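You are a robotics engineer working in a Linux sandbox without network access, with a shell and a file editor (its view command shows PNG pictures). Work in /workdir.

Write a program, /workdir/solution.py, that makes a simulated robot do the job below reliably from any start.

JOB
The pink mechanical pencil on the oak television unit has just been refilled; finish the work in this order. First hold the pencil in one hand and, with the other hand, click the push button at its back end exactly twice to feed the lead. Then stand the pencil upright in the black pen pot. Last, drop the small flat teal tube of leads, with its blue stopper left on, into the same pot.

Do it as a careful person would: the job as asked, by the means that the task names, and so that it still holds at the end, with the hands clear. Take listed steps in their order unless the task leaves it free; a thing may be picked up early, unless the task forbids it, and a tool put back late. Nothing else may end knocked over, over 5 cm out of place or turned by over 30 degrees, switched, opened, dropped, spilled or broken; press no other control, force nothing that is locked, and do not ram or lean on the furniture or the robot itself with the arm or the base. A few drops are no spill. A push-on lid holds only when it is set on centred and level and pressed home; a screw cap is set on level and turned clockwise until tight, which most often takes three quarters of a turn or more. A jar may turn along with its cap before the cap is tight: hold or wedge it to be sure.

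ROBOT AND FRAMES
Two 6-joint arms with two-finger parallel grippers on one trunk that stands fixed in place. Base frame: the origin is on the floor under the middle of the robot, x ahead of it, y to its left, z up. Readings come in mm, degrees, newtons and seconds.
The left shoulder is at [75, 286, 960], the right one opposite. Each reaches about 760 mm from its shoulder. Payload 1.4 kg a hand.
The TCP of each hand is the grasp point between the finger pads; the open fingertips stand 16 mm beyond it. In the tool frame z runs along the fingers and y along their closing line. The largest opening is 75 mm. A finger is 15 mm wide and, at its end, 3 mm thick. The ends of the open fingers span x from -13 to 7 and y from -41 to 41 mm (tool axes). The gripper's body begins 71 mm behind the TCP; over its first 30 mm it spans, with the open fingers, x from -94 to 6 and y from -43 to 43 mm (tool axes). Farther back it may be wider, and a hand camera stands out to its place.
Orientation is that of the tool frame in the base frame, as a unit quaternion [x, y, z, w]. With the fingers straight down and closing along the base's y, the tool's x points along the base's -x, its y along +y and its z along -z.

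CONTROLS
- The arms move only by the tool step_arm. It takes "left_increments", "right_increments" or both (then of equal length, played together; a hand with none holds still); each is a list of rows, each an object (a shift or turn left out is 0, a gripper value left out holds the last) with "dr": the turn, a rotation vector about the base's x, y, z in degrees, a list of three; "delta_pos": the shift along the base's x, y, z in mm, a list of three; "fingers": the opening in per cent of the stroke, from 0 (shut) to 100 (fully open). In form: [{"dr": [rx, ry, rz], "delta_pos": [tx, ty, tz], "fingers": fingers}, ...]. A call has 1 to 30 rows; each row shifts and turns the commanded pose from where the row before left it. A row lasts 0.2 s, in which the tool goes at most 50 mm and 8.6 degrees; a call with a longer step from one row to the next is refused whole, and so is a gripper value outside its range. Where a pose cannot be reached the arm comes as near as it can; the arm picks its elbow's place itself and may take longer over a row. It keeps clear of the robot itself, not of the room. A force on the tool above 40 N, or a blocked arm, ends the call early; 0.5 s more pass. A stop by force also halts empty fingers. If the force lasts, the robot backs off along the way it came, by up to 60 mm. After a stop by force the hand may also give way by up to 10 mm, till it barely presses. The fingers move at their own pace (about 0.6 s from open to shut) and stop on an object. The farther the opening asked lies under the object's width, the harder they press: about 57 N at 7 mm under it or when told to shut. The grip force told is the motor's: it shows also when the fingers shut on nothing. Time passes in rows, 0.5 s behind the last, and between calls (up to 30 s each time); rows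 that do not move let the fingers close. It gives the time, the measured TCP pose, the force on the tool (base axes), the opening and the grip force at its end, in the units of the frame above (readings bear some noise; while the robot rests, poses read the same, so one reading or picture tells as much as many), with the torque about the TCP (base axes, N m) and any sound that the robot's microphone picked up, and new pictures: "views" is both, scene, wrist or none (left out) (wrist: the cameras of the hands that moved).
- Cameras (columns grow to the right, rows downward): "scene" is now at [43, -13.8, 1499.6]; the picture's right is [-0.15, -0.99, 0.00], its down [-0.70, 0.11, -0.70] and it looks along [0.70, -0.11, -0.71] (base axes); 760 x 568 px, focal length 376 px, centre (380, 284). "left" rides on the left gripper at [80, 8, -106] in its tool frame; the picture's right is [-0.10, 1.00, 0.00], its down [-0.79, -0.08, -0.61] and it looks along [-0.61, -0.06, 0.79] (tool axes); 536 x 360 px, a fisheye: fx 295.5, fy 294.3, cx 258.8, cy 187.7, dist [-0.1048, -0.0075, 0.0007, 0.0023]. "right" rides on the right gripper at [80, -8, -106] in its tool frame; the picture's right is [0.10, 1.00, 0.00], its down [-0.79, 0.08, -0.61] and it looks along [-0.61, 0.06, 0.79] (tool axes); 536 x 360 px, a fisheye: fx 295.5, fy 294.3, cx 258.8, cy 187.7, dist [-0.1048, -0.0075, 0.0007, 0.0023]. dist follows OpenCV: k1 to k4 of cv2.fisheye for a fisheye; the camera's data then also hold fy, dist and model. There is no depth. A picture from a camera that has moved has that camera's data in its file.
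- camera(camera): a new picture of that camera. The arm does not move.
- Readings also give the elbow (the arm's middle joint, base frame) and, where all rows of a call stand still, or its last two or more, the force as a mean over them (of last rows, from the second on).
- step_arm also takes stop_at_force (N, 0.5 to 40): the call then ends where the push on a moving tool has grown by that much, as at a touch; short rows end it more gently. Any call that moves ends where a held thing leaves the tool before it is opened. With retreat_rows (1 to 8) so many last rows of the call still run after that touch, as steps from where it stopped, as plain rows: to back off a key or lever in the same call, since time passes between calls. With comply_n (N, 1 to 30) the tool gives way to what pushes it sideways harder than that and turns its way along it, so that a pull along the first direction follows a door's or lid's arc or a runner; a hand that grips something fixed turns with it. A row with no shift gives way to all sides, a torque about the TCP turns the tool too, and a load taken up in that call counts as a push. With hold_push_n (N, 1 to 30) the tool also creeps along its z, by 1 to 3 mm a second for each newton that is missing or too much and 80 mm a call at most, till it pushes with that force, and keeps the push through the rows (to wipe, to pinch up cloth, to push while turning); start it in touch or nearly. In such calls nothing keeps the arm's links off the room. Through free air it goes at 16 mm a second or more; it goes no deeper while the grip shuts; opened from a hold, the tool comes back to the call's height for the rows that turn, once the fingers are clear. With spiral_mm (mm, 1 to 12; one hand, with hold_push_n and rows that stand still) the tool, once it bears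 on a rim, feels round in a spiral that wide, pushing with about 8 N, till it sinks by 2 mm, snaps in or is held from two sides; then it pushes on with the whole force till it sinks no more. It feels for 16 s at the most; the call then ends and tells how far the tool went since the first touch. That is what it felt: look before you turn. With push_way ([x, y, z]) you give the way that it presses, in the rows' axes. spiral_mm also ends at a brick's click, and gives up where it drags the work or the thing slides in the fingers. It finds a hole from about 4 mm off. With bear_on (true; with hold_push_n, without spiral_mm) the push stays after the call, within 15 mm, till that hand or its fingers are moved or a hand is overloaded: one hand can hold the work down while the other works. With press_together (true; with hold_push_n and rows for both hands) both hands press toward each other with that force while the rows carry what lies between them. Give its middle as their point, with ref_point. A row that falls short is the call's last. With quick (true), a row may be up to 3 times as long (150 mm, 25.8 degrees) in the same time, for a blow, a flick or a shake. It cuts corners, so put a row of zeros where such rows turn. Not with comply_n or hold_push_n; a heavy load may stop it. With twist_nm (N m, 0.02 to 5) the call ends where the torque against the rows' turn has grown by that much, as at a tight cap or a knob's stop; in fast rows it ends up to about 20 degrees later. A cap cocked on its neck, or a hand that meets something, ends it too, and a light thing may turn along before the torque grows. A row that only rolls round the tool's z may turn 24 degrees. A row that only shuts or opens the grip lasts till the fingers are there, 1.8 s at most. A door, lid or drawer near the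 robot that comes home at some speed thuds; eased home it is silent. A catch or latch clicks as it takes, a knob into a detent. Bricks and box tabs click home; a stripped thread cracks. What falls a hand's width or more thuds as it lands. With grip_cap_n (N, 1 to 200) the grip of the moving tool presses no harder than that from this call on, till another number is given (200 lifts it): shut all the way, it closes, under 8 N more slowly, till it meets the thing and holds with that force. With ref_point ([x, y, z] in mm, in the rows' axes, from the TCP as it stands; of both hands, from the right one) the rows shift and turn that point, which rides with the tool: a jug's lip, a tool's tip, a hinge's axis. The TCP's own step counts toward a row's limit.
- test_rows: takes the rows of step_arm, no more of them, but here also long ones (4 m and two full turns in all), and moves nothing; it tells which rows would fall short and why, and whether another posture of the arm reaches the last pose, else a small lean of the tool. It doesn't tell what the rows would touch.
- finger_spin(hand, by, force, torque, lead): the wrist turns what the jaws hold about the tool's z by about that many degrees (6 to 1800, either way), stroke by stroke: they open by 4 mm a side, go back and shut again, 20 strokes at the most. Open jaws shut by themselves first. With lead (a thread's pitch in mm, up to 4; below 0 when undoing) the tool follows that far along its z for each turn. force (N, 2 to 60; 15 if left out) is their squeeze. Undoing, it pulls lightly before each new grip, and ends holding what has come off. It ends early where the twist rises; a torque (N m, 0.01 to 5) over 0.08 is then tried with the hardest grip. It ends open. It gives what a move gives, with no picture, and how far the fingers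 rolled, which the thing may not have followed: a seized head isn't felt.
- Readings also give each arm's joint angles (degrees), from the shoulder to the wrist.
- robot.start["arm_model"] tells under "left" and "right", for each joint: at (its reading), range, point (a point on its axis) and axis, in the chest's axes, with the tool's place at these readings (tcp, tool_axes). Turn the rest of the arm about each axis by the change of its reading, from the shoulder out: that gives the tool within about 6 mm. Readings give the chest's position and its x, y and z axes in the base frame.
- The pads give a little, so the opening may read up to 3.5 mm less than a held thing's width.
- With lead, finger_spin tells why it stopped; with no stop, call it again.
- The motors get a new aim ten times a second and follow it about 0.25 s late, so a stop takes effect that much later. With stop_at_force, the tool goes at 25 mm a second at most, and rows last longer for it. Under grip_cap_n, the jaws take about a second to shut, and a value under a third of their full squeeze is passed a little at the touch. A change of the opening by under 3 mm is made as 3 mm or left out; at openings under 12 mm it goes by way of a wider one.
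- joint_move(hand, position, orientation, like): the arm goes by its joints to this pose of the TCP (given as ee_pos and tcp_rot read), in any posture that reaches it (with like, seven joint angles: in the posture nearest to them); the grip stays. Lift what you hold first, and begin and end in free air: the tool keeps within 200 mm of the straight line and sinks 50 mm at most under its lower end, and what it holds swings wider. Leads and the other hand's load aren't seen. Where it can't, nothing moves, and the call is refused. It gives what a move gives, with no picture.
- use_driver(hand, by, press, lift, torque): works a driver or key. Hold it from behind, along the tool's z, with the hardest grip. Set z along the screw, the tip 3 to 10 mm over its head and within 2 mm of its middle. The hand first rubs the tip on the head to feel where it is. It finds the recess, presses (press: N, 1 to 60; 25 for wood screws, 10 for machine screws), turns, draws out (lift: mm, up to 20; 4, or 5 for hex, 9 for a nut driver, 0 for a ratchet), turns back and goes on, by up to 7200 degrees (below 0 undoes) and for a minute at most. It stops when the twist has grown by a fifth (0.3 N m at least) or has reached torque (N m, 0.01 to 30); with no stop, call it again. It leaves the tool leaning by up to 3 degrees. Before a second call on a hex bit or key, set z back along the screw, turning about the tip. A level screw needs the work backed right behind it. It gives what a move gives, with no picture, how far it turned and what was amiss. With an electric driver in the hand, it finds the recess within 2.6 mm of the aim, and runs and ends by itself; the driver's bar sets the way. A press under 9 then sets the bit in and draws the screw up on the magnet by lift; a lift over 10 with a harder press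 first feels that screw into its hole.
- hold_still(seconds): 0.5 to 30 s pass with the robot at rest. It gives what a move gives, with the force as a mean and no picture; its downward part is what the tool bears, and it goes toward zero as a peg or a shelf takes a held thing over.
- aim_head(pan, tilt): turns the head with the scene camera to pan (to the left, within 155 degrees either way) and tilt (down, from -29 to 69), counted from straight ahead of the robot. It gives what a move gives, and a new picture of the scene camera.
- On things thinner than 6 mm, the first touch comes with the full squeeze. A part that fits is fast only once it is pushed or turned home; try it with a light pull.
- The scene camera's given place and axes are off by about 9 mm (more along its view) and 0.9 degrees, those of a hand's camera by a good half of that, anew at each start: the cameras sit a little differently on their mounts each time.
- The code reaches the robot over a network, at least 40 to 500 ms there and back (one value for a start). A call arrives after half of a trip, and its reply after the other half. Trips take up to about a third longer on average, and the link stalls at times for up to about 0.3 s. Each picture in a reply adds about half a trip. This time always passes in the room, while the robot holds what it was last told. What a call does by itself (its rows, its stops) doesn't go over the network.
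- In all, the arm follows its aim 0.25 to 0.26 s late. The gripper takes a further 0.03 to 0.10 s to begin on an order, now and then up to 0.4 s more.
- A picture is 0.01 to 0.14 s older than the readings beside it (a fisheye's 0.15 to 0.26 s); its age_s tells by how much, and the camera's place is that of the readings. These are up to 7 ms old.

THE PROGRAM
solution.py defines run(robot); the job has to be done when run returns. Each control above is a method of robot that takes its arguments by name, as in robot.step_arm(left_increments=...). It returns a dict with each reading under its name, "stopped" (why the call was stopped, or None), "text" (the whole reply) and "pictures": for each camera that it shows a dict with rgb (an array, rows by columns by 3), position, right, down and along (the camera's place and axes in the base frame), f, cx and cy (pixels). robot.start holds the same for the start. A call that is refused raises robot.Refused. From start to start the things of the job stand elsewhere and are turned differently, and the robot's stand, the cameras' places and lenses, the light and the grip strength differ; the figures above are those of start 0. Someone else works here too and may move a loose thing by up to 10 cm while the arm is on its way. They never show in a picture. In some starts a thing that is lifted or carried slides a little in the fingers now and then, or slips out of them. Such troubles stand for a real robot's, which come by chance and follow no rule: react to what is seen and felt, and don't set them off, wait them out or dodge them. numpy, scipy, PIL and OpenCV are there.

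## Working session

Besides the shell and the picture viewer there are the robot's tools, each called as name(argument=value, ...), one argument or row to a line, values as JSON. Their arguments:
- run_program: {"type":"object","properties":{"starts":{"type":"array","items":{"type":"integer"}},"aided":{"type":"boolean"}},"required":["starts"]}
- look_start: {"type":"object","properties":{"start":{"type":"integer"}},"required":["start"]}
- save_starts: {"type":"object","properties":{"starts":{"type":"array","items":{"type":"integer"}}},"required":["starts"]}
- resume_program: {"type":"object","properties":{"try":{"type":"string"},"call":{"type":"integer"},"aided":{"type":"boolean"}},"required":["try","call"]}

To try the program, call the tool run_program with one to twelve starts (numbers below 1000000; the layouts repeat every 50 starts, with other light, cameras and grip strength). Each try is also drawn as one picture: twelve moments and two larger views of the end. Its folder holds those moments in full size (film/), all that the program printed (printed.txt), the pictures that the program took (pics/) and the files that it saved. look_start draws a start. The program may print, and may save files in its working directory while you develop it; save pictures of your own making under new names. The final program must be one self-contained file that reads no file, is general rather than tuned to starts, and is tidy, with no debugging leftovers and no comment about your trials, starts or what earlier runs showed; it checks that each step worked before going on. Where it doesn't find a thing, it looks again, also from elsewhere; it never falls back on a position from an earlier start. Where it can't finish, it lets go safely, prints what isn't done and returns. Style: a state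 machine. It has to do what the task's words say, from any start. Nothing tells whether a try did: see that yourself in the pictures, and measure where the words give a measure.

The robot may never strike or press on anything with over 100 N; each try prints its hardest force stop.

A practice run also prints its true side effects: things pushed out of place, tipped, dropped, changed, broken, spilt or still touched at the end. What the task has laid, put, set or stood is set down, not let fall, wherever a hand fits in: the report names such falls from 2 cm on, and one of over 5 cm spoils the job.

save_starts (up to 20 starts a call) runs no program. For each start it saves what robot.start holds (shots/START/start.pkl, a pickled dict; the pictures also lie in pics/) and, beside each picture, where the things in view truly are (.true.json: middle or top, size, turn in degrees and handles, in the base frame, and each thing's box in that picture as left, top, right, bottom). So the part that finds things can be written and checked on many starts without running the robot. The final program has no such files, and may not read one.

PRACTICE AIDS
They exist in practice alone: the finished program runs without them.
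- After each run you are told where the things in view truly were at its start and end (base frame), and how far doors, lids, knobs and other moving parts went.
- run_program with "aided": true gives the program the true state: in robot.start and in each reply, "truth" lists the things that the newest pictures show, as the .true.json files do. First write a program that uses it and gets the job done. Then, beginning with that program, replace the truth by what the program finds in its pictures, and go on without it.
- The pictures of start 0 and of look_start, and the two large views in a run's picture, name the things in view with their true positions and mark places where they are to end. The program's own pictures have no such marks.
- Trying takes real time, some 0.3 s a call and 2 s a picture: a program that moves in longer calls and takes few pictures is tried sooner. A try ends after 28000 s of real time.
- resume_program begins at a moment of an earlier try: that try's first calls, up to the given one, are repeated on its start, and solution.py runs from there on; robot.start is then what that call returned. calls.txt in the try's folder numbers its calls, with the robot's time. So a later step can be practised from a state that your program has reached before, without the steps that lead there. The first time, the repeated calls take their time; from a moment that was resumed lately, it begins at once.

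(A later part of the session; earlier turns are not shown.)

```bash
cd /workdir; ls; ls src; wc -l src/*; cat build.sh; cat sm.sh; cat src/a_head.py src/b_geom.py src/c_arm.py
```

```text
__pycache__
base.py
base2.py
build.sh
cam.py
cfg.py
cfg2.py
cfg3.py
col.py
crop.py
e1.py
e2.py
e3.py
e4.py
e5.py
e6.py
fr.py
full.py
kin.py
lg.py
mg.py
mont.py
off.py
pics
runs
shots
show.py
sm.sh
solution.py
src
start0
t1.py
t2.py
t3.py
t4.py
t5.py
t6.py
tab.py
v
vis.py
a_head.py
b_geom.py
c_arm.py
d_sight.py
e_plan.py
f_job.py
z_dev.py
   29 src/a_head.py
   94 src/b_geom.py
  206 src/c_arm.py
  255 src/d_sight.py
  221 src/e_plan.py
  388 src/f_job.py
   66 src/z_dev.py
 1259 total
#!/bin/bash
cd /workdir
cat src/a_head.py src/b_geom.py src/c_arm.py src/d_sight.py src/e_plan.py src/f_job.py > full.py
if [ "$1" = final ]; then grep -v 'locate.last' full.py > solution.py; else
 (cat full.py; python3 - <<'P'
import re
s=open('/workdir/src/f_job.py').read(); s=s[s.index('# ---- the states'):]
print('STATES =',[n for n in re.findall(r'\n    def (\w+)\(self\):',s)])
P
 cat src/z_dev.py) > solution.py; fi
python3 -m py_compile solution.py && wc -l full.py
#!/bin/bash
# summary of runs: sm.sh first last
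cd /workdir/runs
for d in $(ls | awk -F_ -v a=$1 -v b=$2 '$1+0>=a && $1+0<=b'); do echo "--- $d: $(grep -E '^==' $d/printed.txt | awk '{printf "%s ", $2}' | sed 's/choose //g')"; grep -E 'Setback|!!|Not done|END|TRUTH|Error' $d/printed.txt | grep -v 'heard: click$' | cut -c1-220; done
"""Click the pink pencil twice, stand it in the pen pot, then drop the tube of leads in too.

The right hand picks the pencil up and the left one clicks it with the side of its shut
fingers.  The left hand, which alone reaches the pot, then takes the pencil over and stands it
in, point down, and fetches the tube.  The joint readings are a few degrees off the truth, so
every close approach is steered by the camera of the hand that makes it.

Lengths are in mm and angles in degrees.  Places along the pencil count from the end of its
button, places along the tube from the end of its stopper.
"""
import contextlib
import functools
import itertools
from dataclasses import dataclass

import cv2
import numpy as np
from scipy.spatial import cKDTree
from scipy.spatial.transform import Rotation

UP = np.array([0.0, 0.0, 1.0])
TOP_Z = 710.0            # height of the television unit; every grasp feels for it anew
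POT_RADIUS = 40.0
POT_HEIGHT = 98.0
POT_FLOOR = 3.0
STROKE = 75.0            # widest opening of the fingers
RELEASE_OPENING = 22.0
CAMERA = np.array([80.0, 0.0, -106.0])      # where a hand carries its camera
CLICKS = 2


# ---------------------------------------------------------------------------------- geometry

def unit(vector):
    vector = np.asarray(vector, float)
    return vector / np.maximum(np.linalg.norm(vector, axis=-1, keepdims=True), 1e-9)


def turn(axis, degrees):
    """Rotation matrix about a unit axis."""
    x, y, z = axis
    cross = np.array([[0, -z, y], [z, 0, -x], [-y, x, 0]])
    angle = np.radians(degrees)
    return np.eye(3) + np.sin(angle) * cross + (1 - np.cos(angle)) * cross @ cross


def turn_vector(matrix):
    return Rotation.from_matrix(matrix).as_rotvec(degrees=True)


def heading(azimuth, elevation=0.0):
    a, e = np.radians([azimuth, elevation])
    return np.array([np.cos(e) * np.cos(a), np.cos(e) * np.sin(a), np.sin(e)])


def azimuth_of(vector):
    return np.degrees(np.arctan2(vector[1], vector[0]))


def angle_between(a, b):
    return np.degrees(np.arccos(np.clip(unit(a) @ unit(b), -1, 1)))


def axes_from(z, x):
    """Axes with z as given and x as near to the given one as can be."""
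    z = unit(z)
    x = unit(x - z * np.dot(x, z))
    return np.column_stack([x, np.cross(z, x), z])


def aligning(own_way, way, fingers):
    """Tool axes that turn the tool's `own_way` into `way`, with z as near to `fingers` as can be."""
    return axes_from(way, fingers) @ axes_from(own_way, UP).T


@dataclass
class Pose:
    place: np.ndarray
    axes: np.ndarray

    @staticmethod
    def putting(local, at, axes):
        """The pose with these axes that has its own point `local` at the place `at`."""
        return Pose(at - axes @ np.asarray(local, float), axes)

    def outer(self, local):
        return self.place + np.asarray(local, float) @ self.axes.T

    def inner(self, point):
        return (point - self.place) @ self.axes

    def shifted(self, by):
        return Pose(self.place + by, self.axes)

    def backed(self, distance):
        return self.shifted(-distance * self.axes[:, 2])

    def toward(self, other, share):
        step = Rotation.from_rotvec(share * turn_vector(other.axes @ self.axes.T), degrees=True)
        return Pose(self.place + share * (other.place - self.place), step.as_matrix() @ self.axes)


@dataclass
class Rod:
    """The axis of a long thing: its back end and the way to its other end."""
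    end: np.ndarray
    way: np.ndarray

    @staticmethod
    def through(point, mark, way):
        return Rod(point - mark * way, way)

    def at(self, mark):
        return self.end + np.multiply.outer(mark, self.way)

    def mark_of(self, point):
        return (point - self.end) @ self.way

    def into(self, pose):
        return Rod(pose.inner(self.end), self.way @ pose.axes)

    def out_of(self, pose):
        return Rod(pose.outer(self.end), pose.axes @ self.way)


# ------------------------------------------------------------------------------------- robot

class Trouble(Exception):
    """A step did not work; the job has to take stock before it goes on."""


class Link:
    """Passes calls to the robot, keeps the newest readings and counts the clicks heard."""

    def __init__(self, robot):
        self.robot = robot
        self.readings = dict(robot.start)
        self.clicks_heard = 0

    def call(self, control, **arguments):
        try:
            reply = getattr(self.robot, control)(**arguments)
        except self.robot.Refused as refusal:
            raise Trouble(f"{control} was refused: {refusal}") from refusal
        self.readings.update(reply)
        self.clicks_heard += str(reply.get("heard", "")).count("click")
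        return reply

    def picture(self, camera):
        return self.call("camera", camera=camera)["pictures"][camera]


def box_points(*spans, step=16):
    ticks = [np.linspace(low, high, 2 + int(abs(high - low) / step)) for low, high in spans]
    return np.stack(np.meshgrid(*ticks), -1).reshape(-1, 3)


@functools.lru_cache(maxsize=None)
def hand_points(gap):
    """Points that outline the fingers, the gripper's body, the wrist and the camera."""
    parts = [box_points((-94, 6), (-45, 45), (-100, -68), step=25),
             box_points((-72, -14), (-30, 30), (-215, -100), step=30),
             box_points((-14, 65), (-6, 6), (-128, -114), step=25),
             box_points((65, 98), (-22, 22), (-130, -95), step=20)]
    for z, back, thickness in ((16, -11, 3), (4, -18, 5), (-10, -28, 9), (-28, -43, 14),
                               (-47, -60, 20)):
        parts += [[(x, side * (gap / 2 + thickness), z) for x in (back, back / 2, 7)]
                  for side in (-1, 1)]
    return np.vstack(parts)


class Arm:
    JOINTS = [0, 1, 3, 4, 5, 6]                             # the readings that are real joints
    LAG = np.array([0.17, 0.62, 0.45, 0.38, 0.30, 0.33])    # how far each trails in friction
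    WORKING = np.array([30.0, 50, 80, 20, 90, 0])

    def __init__(self, link, side):
        self.link, self.side = link, side
        start = link.robot.start
        model = start["arm_model"][side]
        chest = Pose(np.array(start["chest position"]), np.array(start["chest axes"]).T)
        self.zero = np.array(model["at"])[self.JOINTS]
        self.pivots = chest.outer(np.array(model["point"])[self.JOINTS])
        self.hinges = unit(np.array(model["axis"])[self.JOINTS]) @ chest.axes.T
        tool = np.array(model["tool_axes"])
        self.home = Pose(chest.outer(model["tcp"]), chest.axes @ axes_from(tool[2], tool[0]))
        self.limits = np.array(model["range"], float)[self.JOINTS]
        self.limits[2, 0] = 15          # a nearly straight elbow steers badly,
        self.limits[4] = 12, 168        # and so does a wrist that lies along its pitch axis
        self.aim = self.joints()        # the joint angles last commanded
        self.held = None                # what the fingers hold, a Held

    def pose(self):
        readings = self.link.readings
        return Pose(np.array(readings[f"{self.side}_ee_pos"], float),
                    Rotation.from_quat(readings[f"{self.side}_tcp_rot"]).as_matrix())

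    def joints(self):
        read = np.array(self.link.readings[f"{self.side}_joint angles"])[self.JOINTS]
        solved = self.solve(self.pose(), read)
        return read if solved is None else solved

    def gap(self):
        return self.link.readings[f"{self.side}_finger_gap"]

    def chain(self, joints):
        """The tool's pose, and a point on the axis and the axis of every joint."""
        axes, shift, pivots, hinges = np.eye(3), np.zeros(3), [], []
        for pivot, hinge, angle in zip(self.pivots, self.hinges, joints - self.zero):
            pivots.append(axes @ pivot + shift)
            hinges.append(axes @ hinge)
            axes = axes @ turn(hinge, angle)
            shift = pivots[-1] - axes @ pivot
        tool = Pose(axes @ self.home.place + shift, axes @ self.home.axes)
        return tool, np.array(pivots), np.array(hinges)

    def forward(self, joints):
        return self.chain(joints)[0]

    def solve(self, pose, seed=None):
        """Joint angles for a pose, or None where it is out of reach."""
        joints = np.array(self.WORKING if seed is None else seed, float)
        for _ in range(30):
            tool, pivots, hinges = self.chain(joints)
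            miss = np.r_[pose.place - tool.place,
                         200 * np.radians(turn_vector(pose.axes @ tool.axes.T))]
            if np.linalg.norm(miss) < 0.05:
                return joints
            slope = np.vstack([np.cross(hinges, tool.place - pivots).T, 200 * hinges.T])
            step = np.degrees(np.linalg.solve(slope.T @ slope + 20 * np.eye(6), slope.T @ miss))
            joints = joints + step * min(1, 25 / np.abs(step).max())
            joints = np.clip(joints, self.limits[:, 0] - 10, self.limits[:, 1] + 10)
        return None

    def leeway(self, joints):
        """Degrees left to the nearest end of a joint's range."""
        if joints is None:
            return -np.inf
        return min((joints - self.limits[:, 0]).min(), (self.limits[:, 1] - joints).min())

    def outline(self, pose):
        """Points that outline the hand and what it holds."""
        points = hand_points(round(self.gap()))
        if self.held:
            points = np.vstack([points, self.held.rod.at(np.linspace(0, self.held.kind.length, 8))])
        return pose.outer(points)

    def play(self, rows, settle):
        rows = rows + [{"delta_pos": [0, 0, 0]}] * settle
        for first in range(0, len(rows), 30):
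            reply = self.link.call("step_arm", **{f"{self.side}_increments": rows[first:first + 30]})
            if reply["stopped"]:
                self.link.call("hold_still", seconds=0.5)
                self.aim = self.joints()
                raise Trouble(f"the {self.side} arm was stopped: {reply['stopped']}")
        if self.held and self.gap() < self.held.kind.least_gap:
            raise Trouble(f"the {self.held.kind.name} slipped out of the {self.side} hand")

    def command(self, aims, opening=None, settle=2):
        """Send these joint angles as rows, one after the other."""
        poses = [self.forward(joints) for joints in [self.aim, *aims]]
        rows = []
        for before, after in zip(poses, poses[1:]):
            shift, twist = after.place - before.place, turn_vector(after.axes @ before.axes.T)
            parts = int(max(np.linalg.norm(shift) / 48, np.linalg.norm(twist) / 8.3)) + 1
            rows += [{"delta_pos": (shift / parts).tolist(), "dr": (twist / parts).tolist()}] * parts
        if opening is not None:
            rows[0] = dict(rows[0], fingers=100 * opening / STROKE)
        self.aim = aims[-1]
        self.play(rows, settle)

    def follow(self, path, opening=None):
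        """Go through free air along a path of joint angles, leading each joint by its lag."""
        lead = np.clip(self.aim - path[0], -self.LAG, self.LAG)
        aims = []
        for before, after in zip(path, path[1:]):
            lead = np.clip(lead + 12 * (after - before), -self.LAG, self.LAG)
            aims.append(after + lead)
        self.command(aims, opening)
        reached = self.joints()
        self.aim = np.clip(self.aim, reached - self.LAG - 0.4, reached + self.LAG + 0.4)

    def shares(self, length, angle, pace):
        """Shares of a way, row by row, that start and stop softly."""
        count = int(max(length / pace, 4.5 * angle / pace) + 3)
        return 0.5 - 0.5 * np.cos(np.linspace(0, np.pi, count + 1))

    def straight_path(self, goal, pace):
        start, path = self.pose(), [self.joints()]
        angle = np.linalg.norm(turn_vector(goal.axes @ start.axes.T))
        for share in self.shares(np.linalg.norm(goal.place - start.place), angle, pace)[1:]:
            path.append(self.solve(start.toward(goal, share), path[-1]))
            if self.leeway(path[-1]) < 0:
                raise Trouble(f"the {self.side} arm cannot follow a straight line there")
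        return path

    def slide(self, goal, pace=12, opening=None, within=3.0):
        """Go straight to a pose, and correct what friction has left over."""
        for _ in range(3):
            self.follow(self.straight_path(goal, pace), opening)
            if np.linalg.norm(self.pose().place - goal.place) < within:
                break

    def swing(self, goal, opening=None):
        """Go to a set of joint angles with all joints in step."""
        start = self.joints()
        poses = [self.forward(start + share * (goal - start)) for share in np.linspace(0, 1, 9)]
        length = sum(np.linalg.norm(b.place - a.place) for a, b in zip(poses, poses[1:]))
        angle = max(np.abs(goal - start).max(),
                    np.linalg.norm(turn_vector(poses[-1].axes @ poses[0].axes.T)))
        shares = self.shares(length, angle, 20 if self.held else 28)
        self.follow([start + share * (goal - start) for share in shares], opening)

    def push(self, by, pace=4, settle=1):
        """Shift the commanded pose whatever is in the way; the soft joints make a light push."""
        start, aims = self.forward(self.aim), [self.aim]
        count = int(np.linalg.norm(by) / pace) + 1
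        for step in range(1, count + 1):
            aims.append(self.solve(start.shifted(by * step / count), aims[-1]))
            if self.leeway(aims[-1]) < 0:
                raise Trouble(f"the {self.side} arm cannot push that far")
        self.command(aims[1:], settle=settle)

    def trailing(self):
        """How far the commanded place lies beyond the measured one."""
        return self.forward(self.aim).place - self.pose().place

    def set_fingers(self, opening):
        self.play([{"fingers": 100 * opening / STROKE}], settle=3)
```

```bash
cd /workdir; cat src/d_sight.py
```

```text
# ------------------------------------------------------------------------------------- sight

def ramp(values, low, high):
    return np.clip((values - low) / (high - low), 0, 1)


class View:
    """A picture, its camera, and the colour maps in which the things stand out."""

    def __init__(self, picture):
        self.camera = Pose(np.array(picture["position"], float),
                           np.column_stack([picture["right"], picture["down"], picture["along"]]))
        self.focal = np.array([picture["f"], picture.get("fy", picture["f"])])
        self.centre = np.array([picture["cx"], picture["cy"]])
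        angles = np.linspace(0, 1.35, 400)
        if picture.get("model") == "fisheye":
            radii = angles * np.polyval([*picture["dist"][::-1], 1], angles ** 2)
        else:
            radii = np.tan(angles)
        self.lens = angles, radii

        smooth = cv2.GaussianBlur(picture["rgb"].astype(np.float32), (0, 0), 0.7)
        red, green, blue = np.log(smooth + 8).transpose(2, 0, 1)
        magenta = red + blue - 2 * green
        wood = (red - blue > 0.6) & (magenta < -0.2)
        shade = np.percentile(red[wood] if wood.sum() > 2000 else red, 60) - red
        self.maps = {
            "magenta": ramp(magenta, 0.3, 1.1) * ramp(red - green, 0.1, 0.4),
            "pink": ramp(magenta, -0.2, 0.3) * ramp(red - green, 0.03, 0.18),
            "blue": ramp(blue - red, 0.2, 1.0),
            "teal": ramp(green - red, -0.25, 0.15),
            "wood": wood.astype(np.float32),
            "dark": ramp(shade, -0.1, 0.9),
            "black": ramp(shade, 0.2, 0.7) * ramp(blue - red, -0.8, -0.25),
        }

    def pixels(self, points):
        local = self.camera.inner(points)
        across = np.hypot(local[..., 0], local[..., 1]) + 1e-9
        radius = np.interp(np.arctan2(across, local[..., 2]), *self.lens, right=99)
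        return self.centre + self.focal * local[..., :2] * (radius / across)[..., None]

    def rays(self, pixels):
        flat = (pixels - self.centre) / self.focal
        angle = np.interp(np.linalg.norm(flat, axis=-1), *self.lens[::-1])[..., None]
        return np.concatenate([unit(flat) * np.sin(angle), np.cos(angle)], -1) @ self.camera.axes.T

    def sample(self, colour, points):
        """The map's values at an array of rows of points; NaN outside the picture."""
        return cv2.remap(self.maps[colour], self.pixels(points).astype(np.float32), None,
                         cv2.INTER_LINEAR, borderValue=np.nan)


@dataclass
class Edge:
    """Pairs of points just inside and just outside the border of a coloured part.

    The points are given as: along the thing's axis, sideways as the camera sees it, and
    toward the camera.
    """
    colour: str
    weight: float
    inside: np.ndarray
    outside: np.ndarray

    @staticmethod
    def across(colour, weight, border, outward, steps):
        return Edge(colour, weight, np.vstack([border - step * outward for step in steps]),
                    np.vstack([border + step * outward for step in steps]))

    @staticmethod
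    def flanks(colour, weight, first, last, radius):
        sides = np.repeat([[0, -1, 0], [0, 1, 0]], 6, axis=0)
        border = np.outer(np.tile(np.linspace(first, last, 6), 2), [1, 0, 0]) + radius * sides
        return Edge.across(colour, weight, border, sides, (1.5, 4))

    @staticmethod
    def end(colour, weight, mark, facing, height):
        border = np.array([[mark, side, height] for side in (-2, 0, 2)])
        return Edge.across(colour, weight, border, np.array([facing, 0, 0]), (1.2, 2.5, 5))

    @staticmethod
    def circle(colour, weight, mark, radius, steps):
        angles = np.radians(np.arange(7.5, 360, 15))
        spokes = np.column_stack([0 * angles, np.sin(angles), np.cos(angles)])
        outward = unit(spokes + np.outer(np.cos(angles), [1, 0, 0]))
        return Edge.across(colour, weight, radius * spokes + [mark, 0, 0], outward, steps)

    @staticmethod
    def ring(colour, weight, mark, radius, width):
        middle = Edge.circle(colour, weight, mark, radius, (0, 0))
        beside = Edge.circle(colour, weight, mark, radius, (-width, width))
        return Edge(colour, weight, middle.inside, beside.outside)


@dataclass(eq=False)
class Kind:
    name: str
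    length: float
    radius: float
    beacons: tuple          # colour and mark of the patches that a search starts from
    edges: tuple
    least_match: float
    least_gap: float = 3.0  # fingers that have shut farther than this are empty

    def match(self, view, middles, ways):
        """How well the picture shows this thing at each of the given poses, from 0 to 1."""
        sideways = unit(np.cross(ways, view.camera.place - middles))
        frames = np.stack([ways, sideways, np.cross(sideways, ways)], axis=1)
        ends = (middles - ways * self.length / 2)[:, None]
        total = 0
        for edge in self.edges:
            contrast = (view.sample(edge.colour, ends + edge.inside @ frames)
                        - view.sample(edge.colour, ends + edge.outside @ frames))
            total = total + edge.weight * np.nan_to_num(contrast).mean(axis=1)
        return total / sum(edge.weight for edge in self.edges)


PENCIL = Kind("pencil", 139, 5.5, (("magenta", 104), ("magenta", 21)), (
    Edge.flanks("magenta", 1, 19, 23.5, 5.4), Edge.flanks("magenta", 1.5, 94, 115, 5.0),
    Edge.flanks("pink", 1, 28, 88, 4.8), Edge.flanks("pink", 0.5, 3, 12, 3.6),
    Edge.end("pink", 0.5, 0.5, -1, 2), Edge.end("magenta", 1, 17.3, -1, 5),
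    Edge.end("magenta", 0.6, 25, 1, 5), Edge.end("magenta", 0.6, 90.8, -1, 5),
    Edge.end("magenta", 1, 117.5, 1, 4.5)), 0.27)
TUBE = Kind("tube of leads", 75, 3, (("blue", 6),), (
    Edge.flanks("blue", 1, 2.5, 9.5, 5.7), Edge.flanks("teal", 1.5, 14, 72, 5.7),
    Edge.end("blue", 1, 0.5, -1, 2), Edge.end("blue", 0.5, 11.5, 1, 3),
    Edge.end("teal", 1, 74.5, 1, 2)), 0.27)
POT = Kind("pen pot", POT_HEIGHT, POT_RADIUS, (("black", POT_HEIGHT),), (
    Edge.ring("dark", 1.5, 3.5, 38.7, 5.5), Edge.circle("black", 1, 95, 38.7, (2, 6)),
    Edge.flanks("dark", 0.5, 20, 70, 39)), 0.25)


@dataclass
class Guess:
    """Where a thing is expected: its pose, and how far off that may be along some axes."""
    rod: Rod
    shift: tuple            # spread of its middle
    swing: tuple            # spread of its way, in radians
    axes: np.ndarray

    @staticmethod
    def lying(error):
        """Anywhere on the top, whose height the camera knows to within `error`."""
        return Guess(Rod(np.array([480, 0, TOP_Z + 4]), np.zeros(3)),
                     (500, 600, error), (1e3, 1e3, error / 200), np.eye(3))

    @staticmethod
    def standing(error):
        return Guess(Rod(np.array([550, 200, TOP_Z + POT_HEIGHT]), -UP),
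                     (400, 500, error), (error / 200,) * 3, np.eye(3))

    @staticmethod
    def near(rod, shift, swing):
        return Guess(rod, (shift,) * 3, (swing,) * 3, np.eye(3))

    @staticmethod
    def gripped(rod, tool):
        """In the plane between the fingers, where it may have slid or swivelled."""
        return Guess(rod.out_of(tool), (14, 5, 10), (0.2, 0.06, 0.2), tool.axes)

    @staticmethod
    def potted(pot):
        """A pencil that stands in the pot."""
        return Guess(Rod(pot.end + 38 * UP, -UP), (18, 18, 6), (0.35, 0.35, 0.2), np.eye(3))

    def surprise(self, kind, middles, ways):
        shift = (middles - self.rod.at(kind.length / 2)) @ self.axes / self.shift
        swing = (ways - self.rod.way) @ self.axes / self.swing
        return (shift ** 2).sum(axis=1) + (swing ** 2).sum(axis=1)


def first_poses(view, kind, guess, random):
    """Poses that agree with the guess and put a beacon of the thing on a patch of its colour."""
    count = 5000 // len(kind.beacons)

    def scattered(centre, spread):
        return centre + random.normal(size=(count, 3)) * spread @ guess.axes.T

    if max(guess.shift) < 40:
        yield np.hstack([scattered(guess.rod.at(kind.length / 2), guess.shift),
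                         40 * unit(scattered(guess.rod.way, guess.swing))])
    for colour, mark in kind.beacons:
        strength = view.maps[colour]
        patch = (strength > 0.3).astype(np.uint8)
        _, labels, stats, _ = cv2.connectedComponentsWithStats(patch)
        rows, columns = np.nonzero(patch)
        if not len(rows):
            continue
        rays = view.rays(np.column_stack([columns, rows]))
        scaled = rays @ guess.axes / guess.shift
        offset = (guess.rod.at(mark) - view.camera.place) @ guess.axes / guess.shift
        depths = np.maximum(scaled @ offset / (scaled ** 2).sum(axis=1), 40)
        misses = ((scaled * depths[:, None] - offset) ** 2).sum(axis=1)
        areas = stats[labels[rows, columns], cv2.CC_STAT_AREA]
        odds = strength[rows, columns] ** 2 / areas ** 0.75 * np.exp(-misses / 8) + 1e-12
        picks = random.choice(len(rows), count, p=odds / odds.sum())
        depths = depths[picks] + random.normal(size=count) / np.linalg.norm(scaled[picks], axis=1)
        ways = unit(scattered(guess.rod.way, guess.swing))
        middles = view.camera.place + rays[picks] * depths[:, None] + (kind.length / 2 - mark) * ways
        yield np.hstack([middles, 40 * ways])


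def locate(view, kind, guess, leniency=1.0):
    """The thing's axis where the picture shows it, else None; lenient for a half hidden thing."""
    random = np.random.default_rng(0)

    def merit(poses):
        middles, ways = poses[:, :3], unit(poses[:, 3:])
        return kind.match(view, middles, ways) - 0.006 * guess.surprise(kind, middles, ways)

    def refine(pose):
        spread = np.eye(6) * 9
        for _ in range(25):
            poses = random.multivariate_normal(pose, spread, 200)
            poses[:, 3:] = 40 * unit(poses[:, 3:])
            best = poses[np.argsort(-merit(poses))[:30]]
            spread = 0.4 * spread + 0.6 * (best - pose).T @ (best - pose) / len(best)
            pose = best.mean(axis=0)
        return pose

    poses = np.vstack([np.zeros((0, 6)), *first_poses(view, kind, guess, random)])
    if not len(poses):
        return None
    poses, refined = poses[np.argsort(-merit(poses))], []
    while len(poses) and len(refined) < 4:
        refined.append(refine(poses[0]))
        poses = poses[np.linalg.norm(poses - poses[0], axis=1) > 25]
    refined = np.array(refined)
    merits = merit(refined)
    best = refined[merits.argmax()]
    locate.last = merits, refined
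    if merits.max() * leniency < kind.least_match:
        return None
    return Rod.through(best[:3], kind.length / 2, unit(best[3:]))


def pot_outline(view, pot):
    ring = np.array([(POT_RADIUS + 4) * heading(azimuth) for azimuth in range(0, 360, 20)])
    corners = view.pixels(np.vstack([pot.end + ring, pot.at(POT_HEIGHT) + ring]))
    return cv2.convexHull(corners.astype(np.int32))


def overlaps_pot(view, point, pot):
    return cv2.pointPolygonTest(pot_outline(view, pot), view.pixels(point).tolist(), False) >= 0


def patch_in_pot(view, kind, pot):
    """The area, in mm squared, of the thing's own colour that shows within the pot's outline."""
    strength = view.maps[kind.beacons[0][0]]
    inside = cv2.fillConvexPoly(np.zeros(strength.shape, np.uint8), pot_outline(view, pot), 1)
    pixel = np.linalg.norm(pot.at(POT_HEIGHT / 2) - view.camera.place) / view.focal[0]
    return (strength[inside > 0] > 0.15).sum() * pixel ** 2
```

```bash
cd /workdir; cat src/e_plan.py
```

```text
# ---------------------------------------------------------------------------------- planning

def slant(degrees):
    """The way in the tool frame that leans from its x toward its z by this angle."""
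    return heading(0, degrees)


def raised(joints, degrees):
    """The same posture with the shoulder drawn back, which lifts the hand."""
    return joints - [0, degrees, 0, 0, 0, 0]


@dataclass
class Held:
    kind: Kind
    rod: Rod                # in the tool frame


@dataclass
class Grasp:
    """A way to take a thing off the top, with the hand turned and leaning by these angles."""
    kind: Kind
    mark: float             # where along the thing the fingers shut
    facing: int             # 1 with the hand's camera toward the thing's far end, else -1
    yaw: float
    tilt: float
    roll: float

    def pose(self, rod):
        way = heading(azimuth_of(self.facing * rod.way) + self.yaw)
        axes = aligning(slant(self.tilt), way, turn(way, self.roll) @ -UP)
        pose = Pose.putting([-2, 0, 13], rod.at(self.mark), axes)
        lowest = pose.outer(hand_points(self.opening()))[:, 2].min()
        return pose.shifted(UP * (rod.at(self.mark)[2] - self.kind.radius - lowest))

    def opening(self):
        return 28 + 0.45 * abs(self.yaw)

    def awkwardness(self):
        best_tilt = 0 if self.kind is PENCIL else 10
        return (self.yaw / 18) ** 2 + ((self.tilt - best_tilt) / 16) ** 2 + (self.roll / 6) ** 2


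def grasps(kind, just_to_move=False):
    if kind is PENCIL:
        holds, tilts = [(72, -1)] + just_to_move * [(72, 1)], (-20, -10, 0, 10, 20)
    else:
        holds, tilts = [(24, 1), (57, -1)], (-20, -10, 0, 10, 20, 28)
    options = itertools.product(holds, range(-36, 37, 12), tilts, range(-15, 16, 5))
    return [Grasp(kind, *hold, *angles) for hold, *angles in options]


@dataclass
class Entry:
    """A way to bring a held thing into the pot: one of its marks comes to a place in the pot."""
    mark: float
    offset: np.ndarray      # from the middle of the pot's rim
    way: np.ndarray
    fingers: np.ndarray

    def pose(self, held, pot):
        return Pose.putting(held.rod.at(self.mark), pot.end + self.offset,
                            aligning(held.rod.way, self.way, self.fingers))

    def poised(self, held, pot, height):
        """The same, but with the thing's lowest end this high over the middle of the rim."""
        pose = self.pose(held, pot)
        ends = held.rod.out_of(pose).at(np.array([0, held.kind.length]))
        return pose.shifted(pot.end + height * UP - ends[ends[:, 2].argmin()])


class Room:
    """What is known of the things on the unit, and plans that keep clear of them."""

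    def __init__(self, arms):
        self.arms = arms
        self.pot = None         # its axis, from the middle of its rim down
        self.lying = {}         # the axes of the things that lie on the top
        self.potted = set()     # the things that were seen in the pot
        self.leaning = None     # the potted pencil's axis, from the middle of the rim

    def place_pot(self, seen):
        self.pot = Rod(seen.end, -UP)

    def note_contents(self, view):
        """Take from a close view of the pot which things are in it."""
        pencil = locate(view, PENCIL, Guess.potted(self.pot))
        self.leaning = pencil and Rod(pencil.end - self.pot.end, pencil.way)
        self.potted = {kind for kind in (PENCIL, TUBE) if patch_in_pot(view, kind, self.pot) > 25}

    def pencil_clearance(self, points):
        """Distance from the potted pencil, or from wherever it may lean if that is unknown."""
        if PENCIL not in self.potted:
            return np.inf
        if self.leaning:
            tops = self.leaning.at(np.arange(0, 60, 10))
        else:
            tops = [50 * heading(azimuth) + 25 * UP for azimuth in range(0, 360, 20)]
        return cKDTree(self.pot.end + tops).query(points)[0].min() - PENCIL.radius

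    def pot_clearance(self, points, hollow=False):
        off_wall = np.linalg.norm(points[:, :2] - self.pot.end[:2], axis=1) - POT_RADIUS
        height = np.maximum(points[:, 2] - self.pot.end[2], 0)
        from_pot = np.hypot(off_wall if hollow else np.maximum(off_wall, 0), height).min()
        return min(from_pot, max(self.pencil_clearance(points), 0) + 8)

    def route(self, arm, goal):
        """Postures by way of which the arm gets to the goal with room to spare."""
        other = next(each for each in self.arms if each is not arm)
        other_hand, start = cKDTree(other.outline(other.pose())), arm.joints()

        def clearance(joints):
            points = arm.outline(arm.forward(joints))
            return min(points[:, 2].min() - TOP_Z, other_hand.query(points)[0].min(),
                       self.pot_clearance(points) if self.pot else np.inf)

        def spare(stops):
            way = [a + share * (b - a) for a, b in zip([start, *stops], stops)
                   for share in np.linspace(0, 1, 17)]
            return min(clearance(joints) - min(42, at_start + np.abs(joints - start).max() / 2,
                                               at_goal + np.abs(joints - goal).max() / 2)
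                       for joints in way)

        at_start, at_goal = clearance(start) - 4, clearance(goal) - 4
        routes = [[goal]]
        for lift in (4, 8, 13, 20, 30):
            up, over = raised(start, lift), raised(goal, lift)
            routes += [[over, goal], [up, goal], [up, over, goal]]
        routes = [stops for stops in routes if all(arm.leeway(stop) > 3 for stop in stops[:-1])]
        return next((stops for stops in routes if spare(stops) >= 0), None) or max(routes, key=spare)

    def overlook(self, arm, pose):
        """The posture from which the hand's camera sees all of what it will grasp in this pose."""
        joints = arm.solve(pose.shifted(15 * UP + 20 * pose.axes[:, 0]))
        return None if joints is None else raised(joints, 7)

    def find_grasp(self, arm, rod, options):
        """The least awkward of the grasps that the arm can make clear of the pot, if any."""
        ranked = []
        for grasp in options:
            room = self.pot_clearance(grasp.pose(rod).outer(hand_points(grasp.opening())))
            if room > 10:
                ranked.append((grasp.awkwardness() + (max(32 - room, 0) / 8) ** 2, room, grasp))
        for _, room, grasp in sorted(ranked, key=lambda entry: entry[0]):
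            if arm.leeway(arm.solve(grasp.pose(rod).shifted(25 * UP))) < 10:
                continue
            overlook = self.overlook(arm, grasp.pose(rod))
            if arm.leeway(overlook) > 6 and self.pot_clearance(
                    arm.forward(overlook).outer(hand_points(grasp.opening()))) > min(room, 25):
                return grasp
        return None

    def pot_bearing(self, arm):
        return azimuth_of(self.pot.end - arm.pivots[0])

    def pot_lookout(self, arm, nearest):
        """A posture from which the hand's camera has all of the pot in view."""
        sight = slant(108)
        for distance, pitch in itertools.product(range(nearest, 480, 40), (55, 48, 62)):
            axes = axes_from(heading(self.pot_bearing(arm), -pitch), -UP)
            pose = Pose.putting(CAMERA + distance * sight, self.pot.at(POT_HEIGHT / 2), axes)
            joints = arm.solve(pose)
            if arm.leeway(joints) > 10:
                return joints
        raise Trouble("the pot is out of reach")

    def find_entry(self, arm, ranked, least_room):
        for _, entry in sorted(ranked, key=lambda option: option[0]):
            pose = entry.pose(arm.held, self.pot)
            hand = pose.outer(hand_points(RELEASE_OPENING))
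            if self.pot_clearance(hand, hollow=True) < least_room or hand[:, 2].min() < TOP_Z + 25:
                continue
            if all(arm.leeway(arm.solve(each)) > 10
                   for each in (entry.poised(arm.held, self.pot, 25), pose)):
                return entry
        raise Trouble(f"the hand finds no way to bring the {arm.held.kind.name} into the pot")

    def pencil_entry(self, arm):
        """Point just over the pot's floor, leaning almost on the rim, away from the tube."""
        bearing = self.pot_bearing(arm)
        tube = self.lying.get(TUBE)
        away = heading(azimuth_of(self.pot.end - tube.at(35)) if tube else bearing)
        ranked = []
        for lean, side, swerve in itertools.product((10, 17, 24), range(0, 360, 30),
                                                    (0, -20, 20, -40, 40)):
            toward, depth = heading(bearing + side), POT_HEIGHT - POT_FLOOR - 5
            offset = (22 - depth * np.tan(np.radians(lean))) * toward - depth * UP
            entry = Entry(PENCIL.length, offset, -heading(bearing + side, 90 - lean),
                          heading(bearing + swerve))
            ranked.append(((lean / 12) ** 2 + (swerve / 30) ** 2
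                           + (angle_between(toward, away) / 70) ** 2, entry))
        return self.find_entry(arm, ranked, 7)

    def tube_entry(self, arm):
        """Free end inside the rim, as deep as the pencil and the rim leave the fingers room."""
        bearing, rod = self.pot_bearing(arm), arm.held.rod
        facing = np.sign(rod.way[0])
        tilt = np.degrees(np.arcsin(facing * rod.way[2]))
        ranked = []
        for pitch, swerve, height, ahead, aside in itertools.product(
                (42, 34, 26, 18), (0, -20, 20, -40, 40), (8, 18, 28), (0, -9, 9), (0, -12, 12)):
            fingers = heading(bearing + swerve)
            offset = ahead * fingers + aside * np.cross(UP, fingers) + height * UP
            way = facing * heading(bearing + swerve, tilt - pitch - 90)
            entry = Entry(TUBE.length / 2, offset, way, fingers)
            room = self.pencil_clearance(entry.pose(arm.held, self.pot).outer(
                np.vstack([hand_points(RELEASE_OPENING), rod.at(np.linspace(0, TUBE.length, 6))])))
            ranked.append((((pitch - 42) / 16) ** 2 + (swerve / 30) ** 2 + height / 12
                           + (ahead ** 2 + aside ** 2) / 150 + (max(25 - room, 0) / 7) ** 2, entry))
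        return self.find_entry(arm, ranked, 10)

    def free_places(self, view, kind):
        """Ways for a thing to lie on bare wood between the arms, well away from the pot."""
        band = box_points((-20, kind.length + 20), (-40, 40), (0, 0), step=10)
        for x, y, yaw in itertools.product((420, 380, 460), (0, -50, 50), range(0, 360, 30)):
            rod = Rod.through(np.array([x, y, TOP_Z + kind.radius]), kind.length / 2, heading(yaw))
            points = Pose(rod.end, turn(UP, yaw)).outer(band)
            if view.sample("wood", points[None]).mean() > 0.985 and self.pot_clearance(points) > 40:
                yield rod
```

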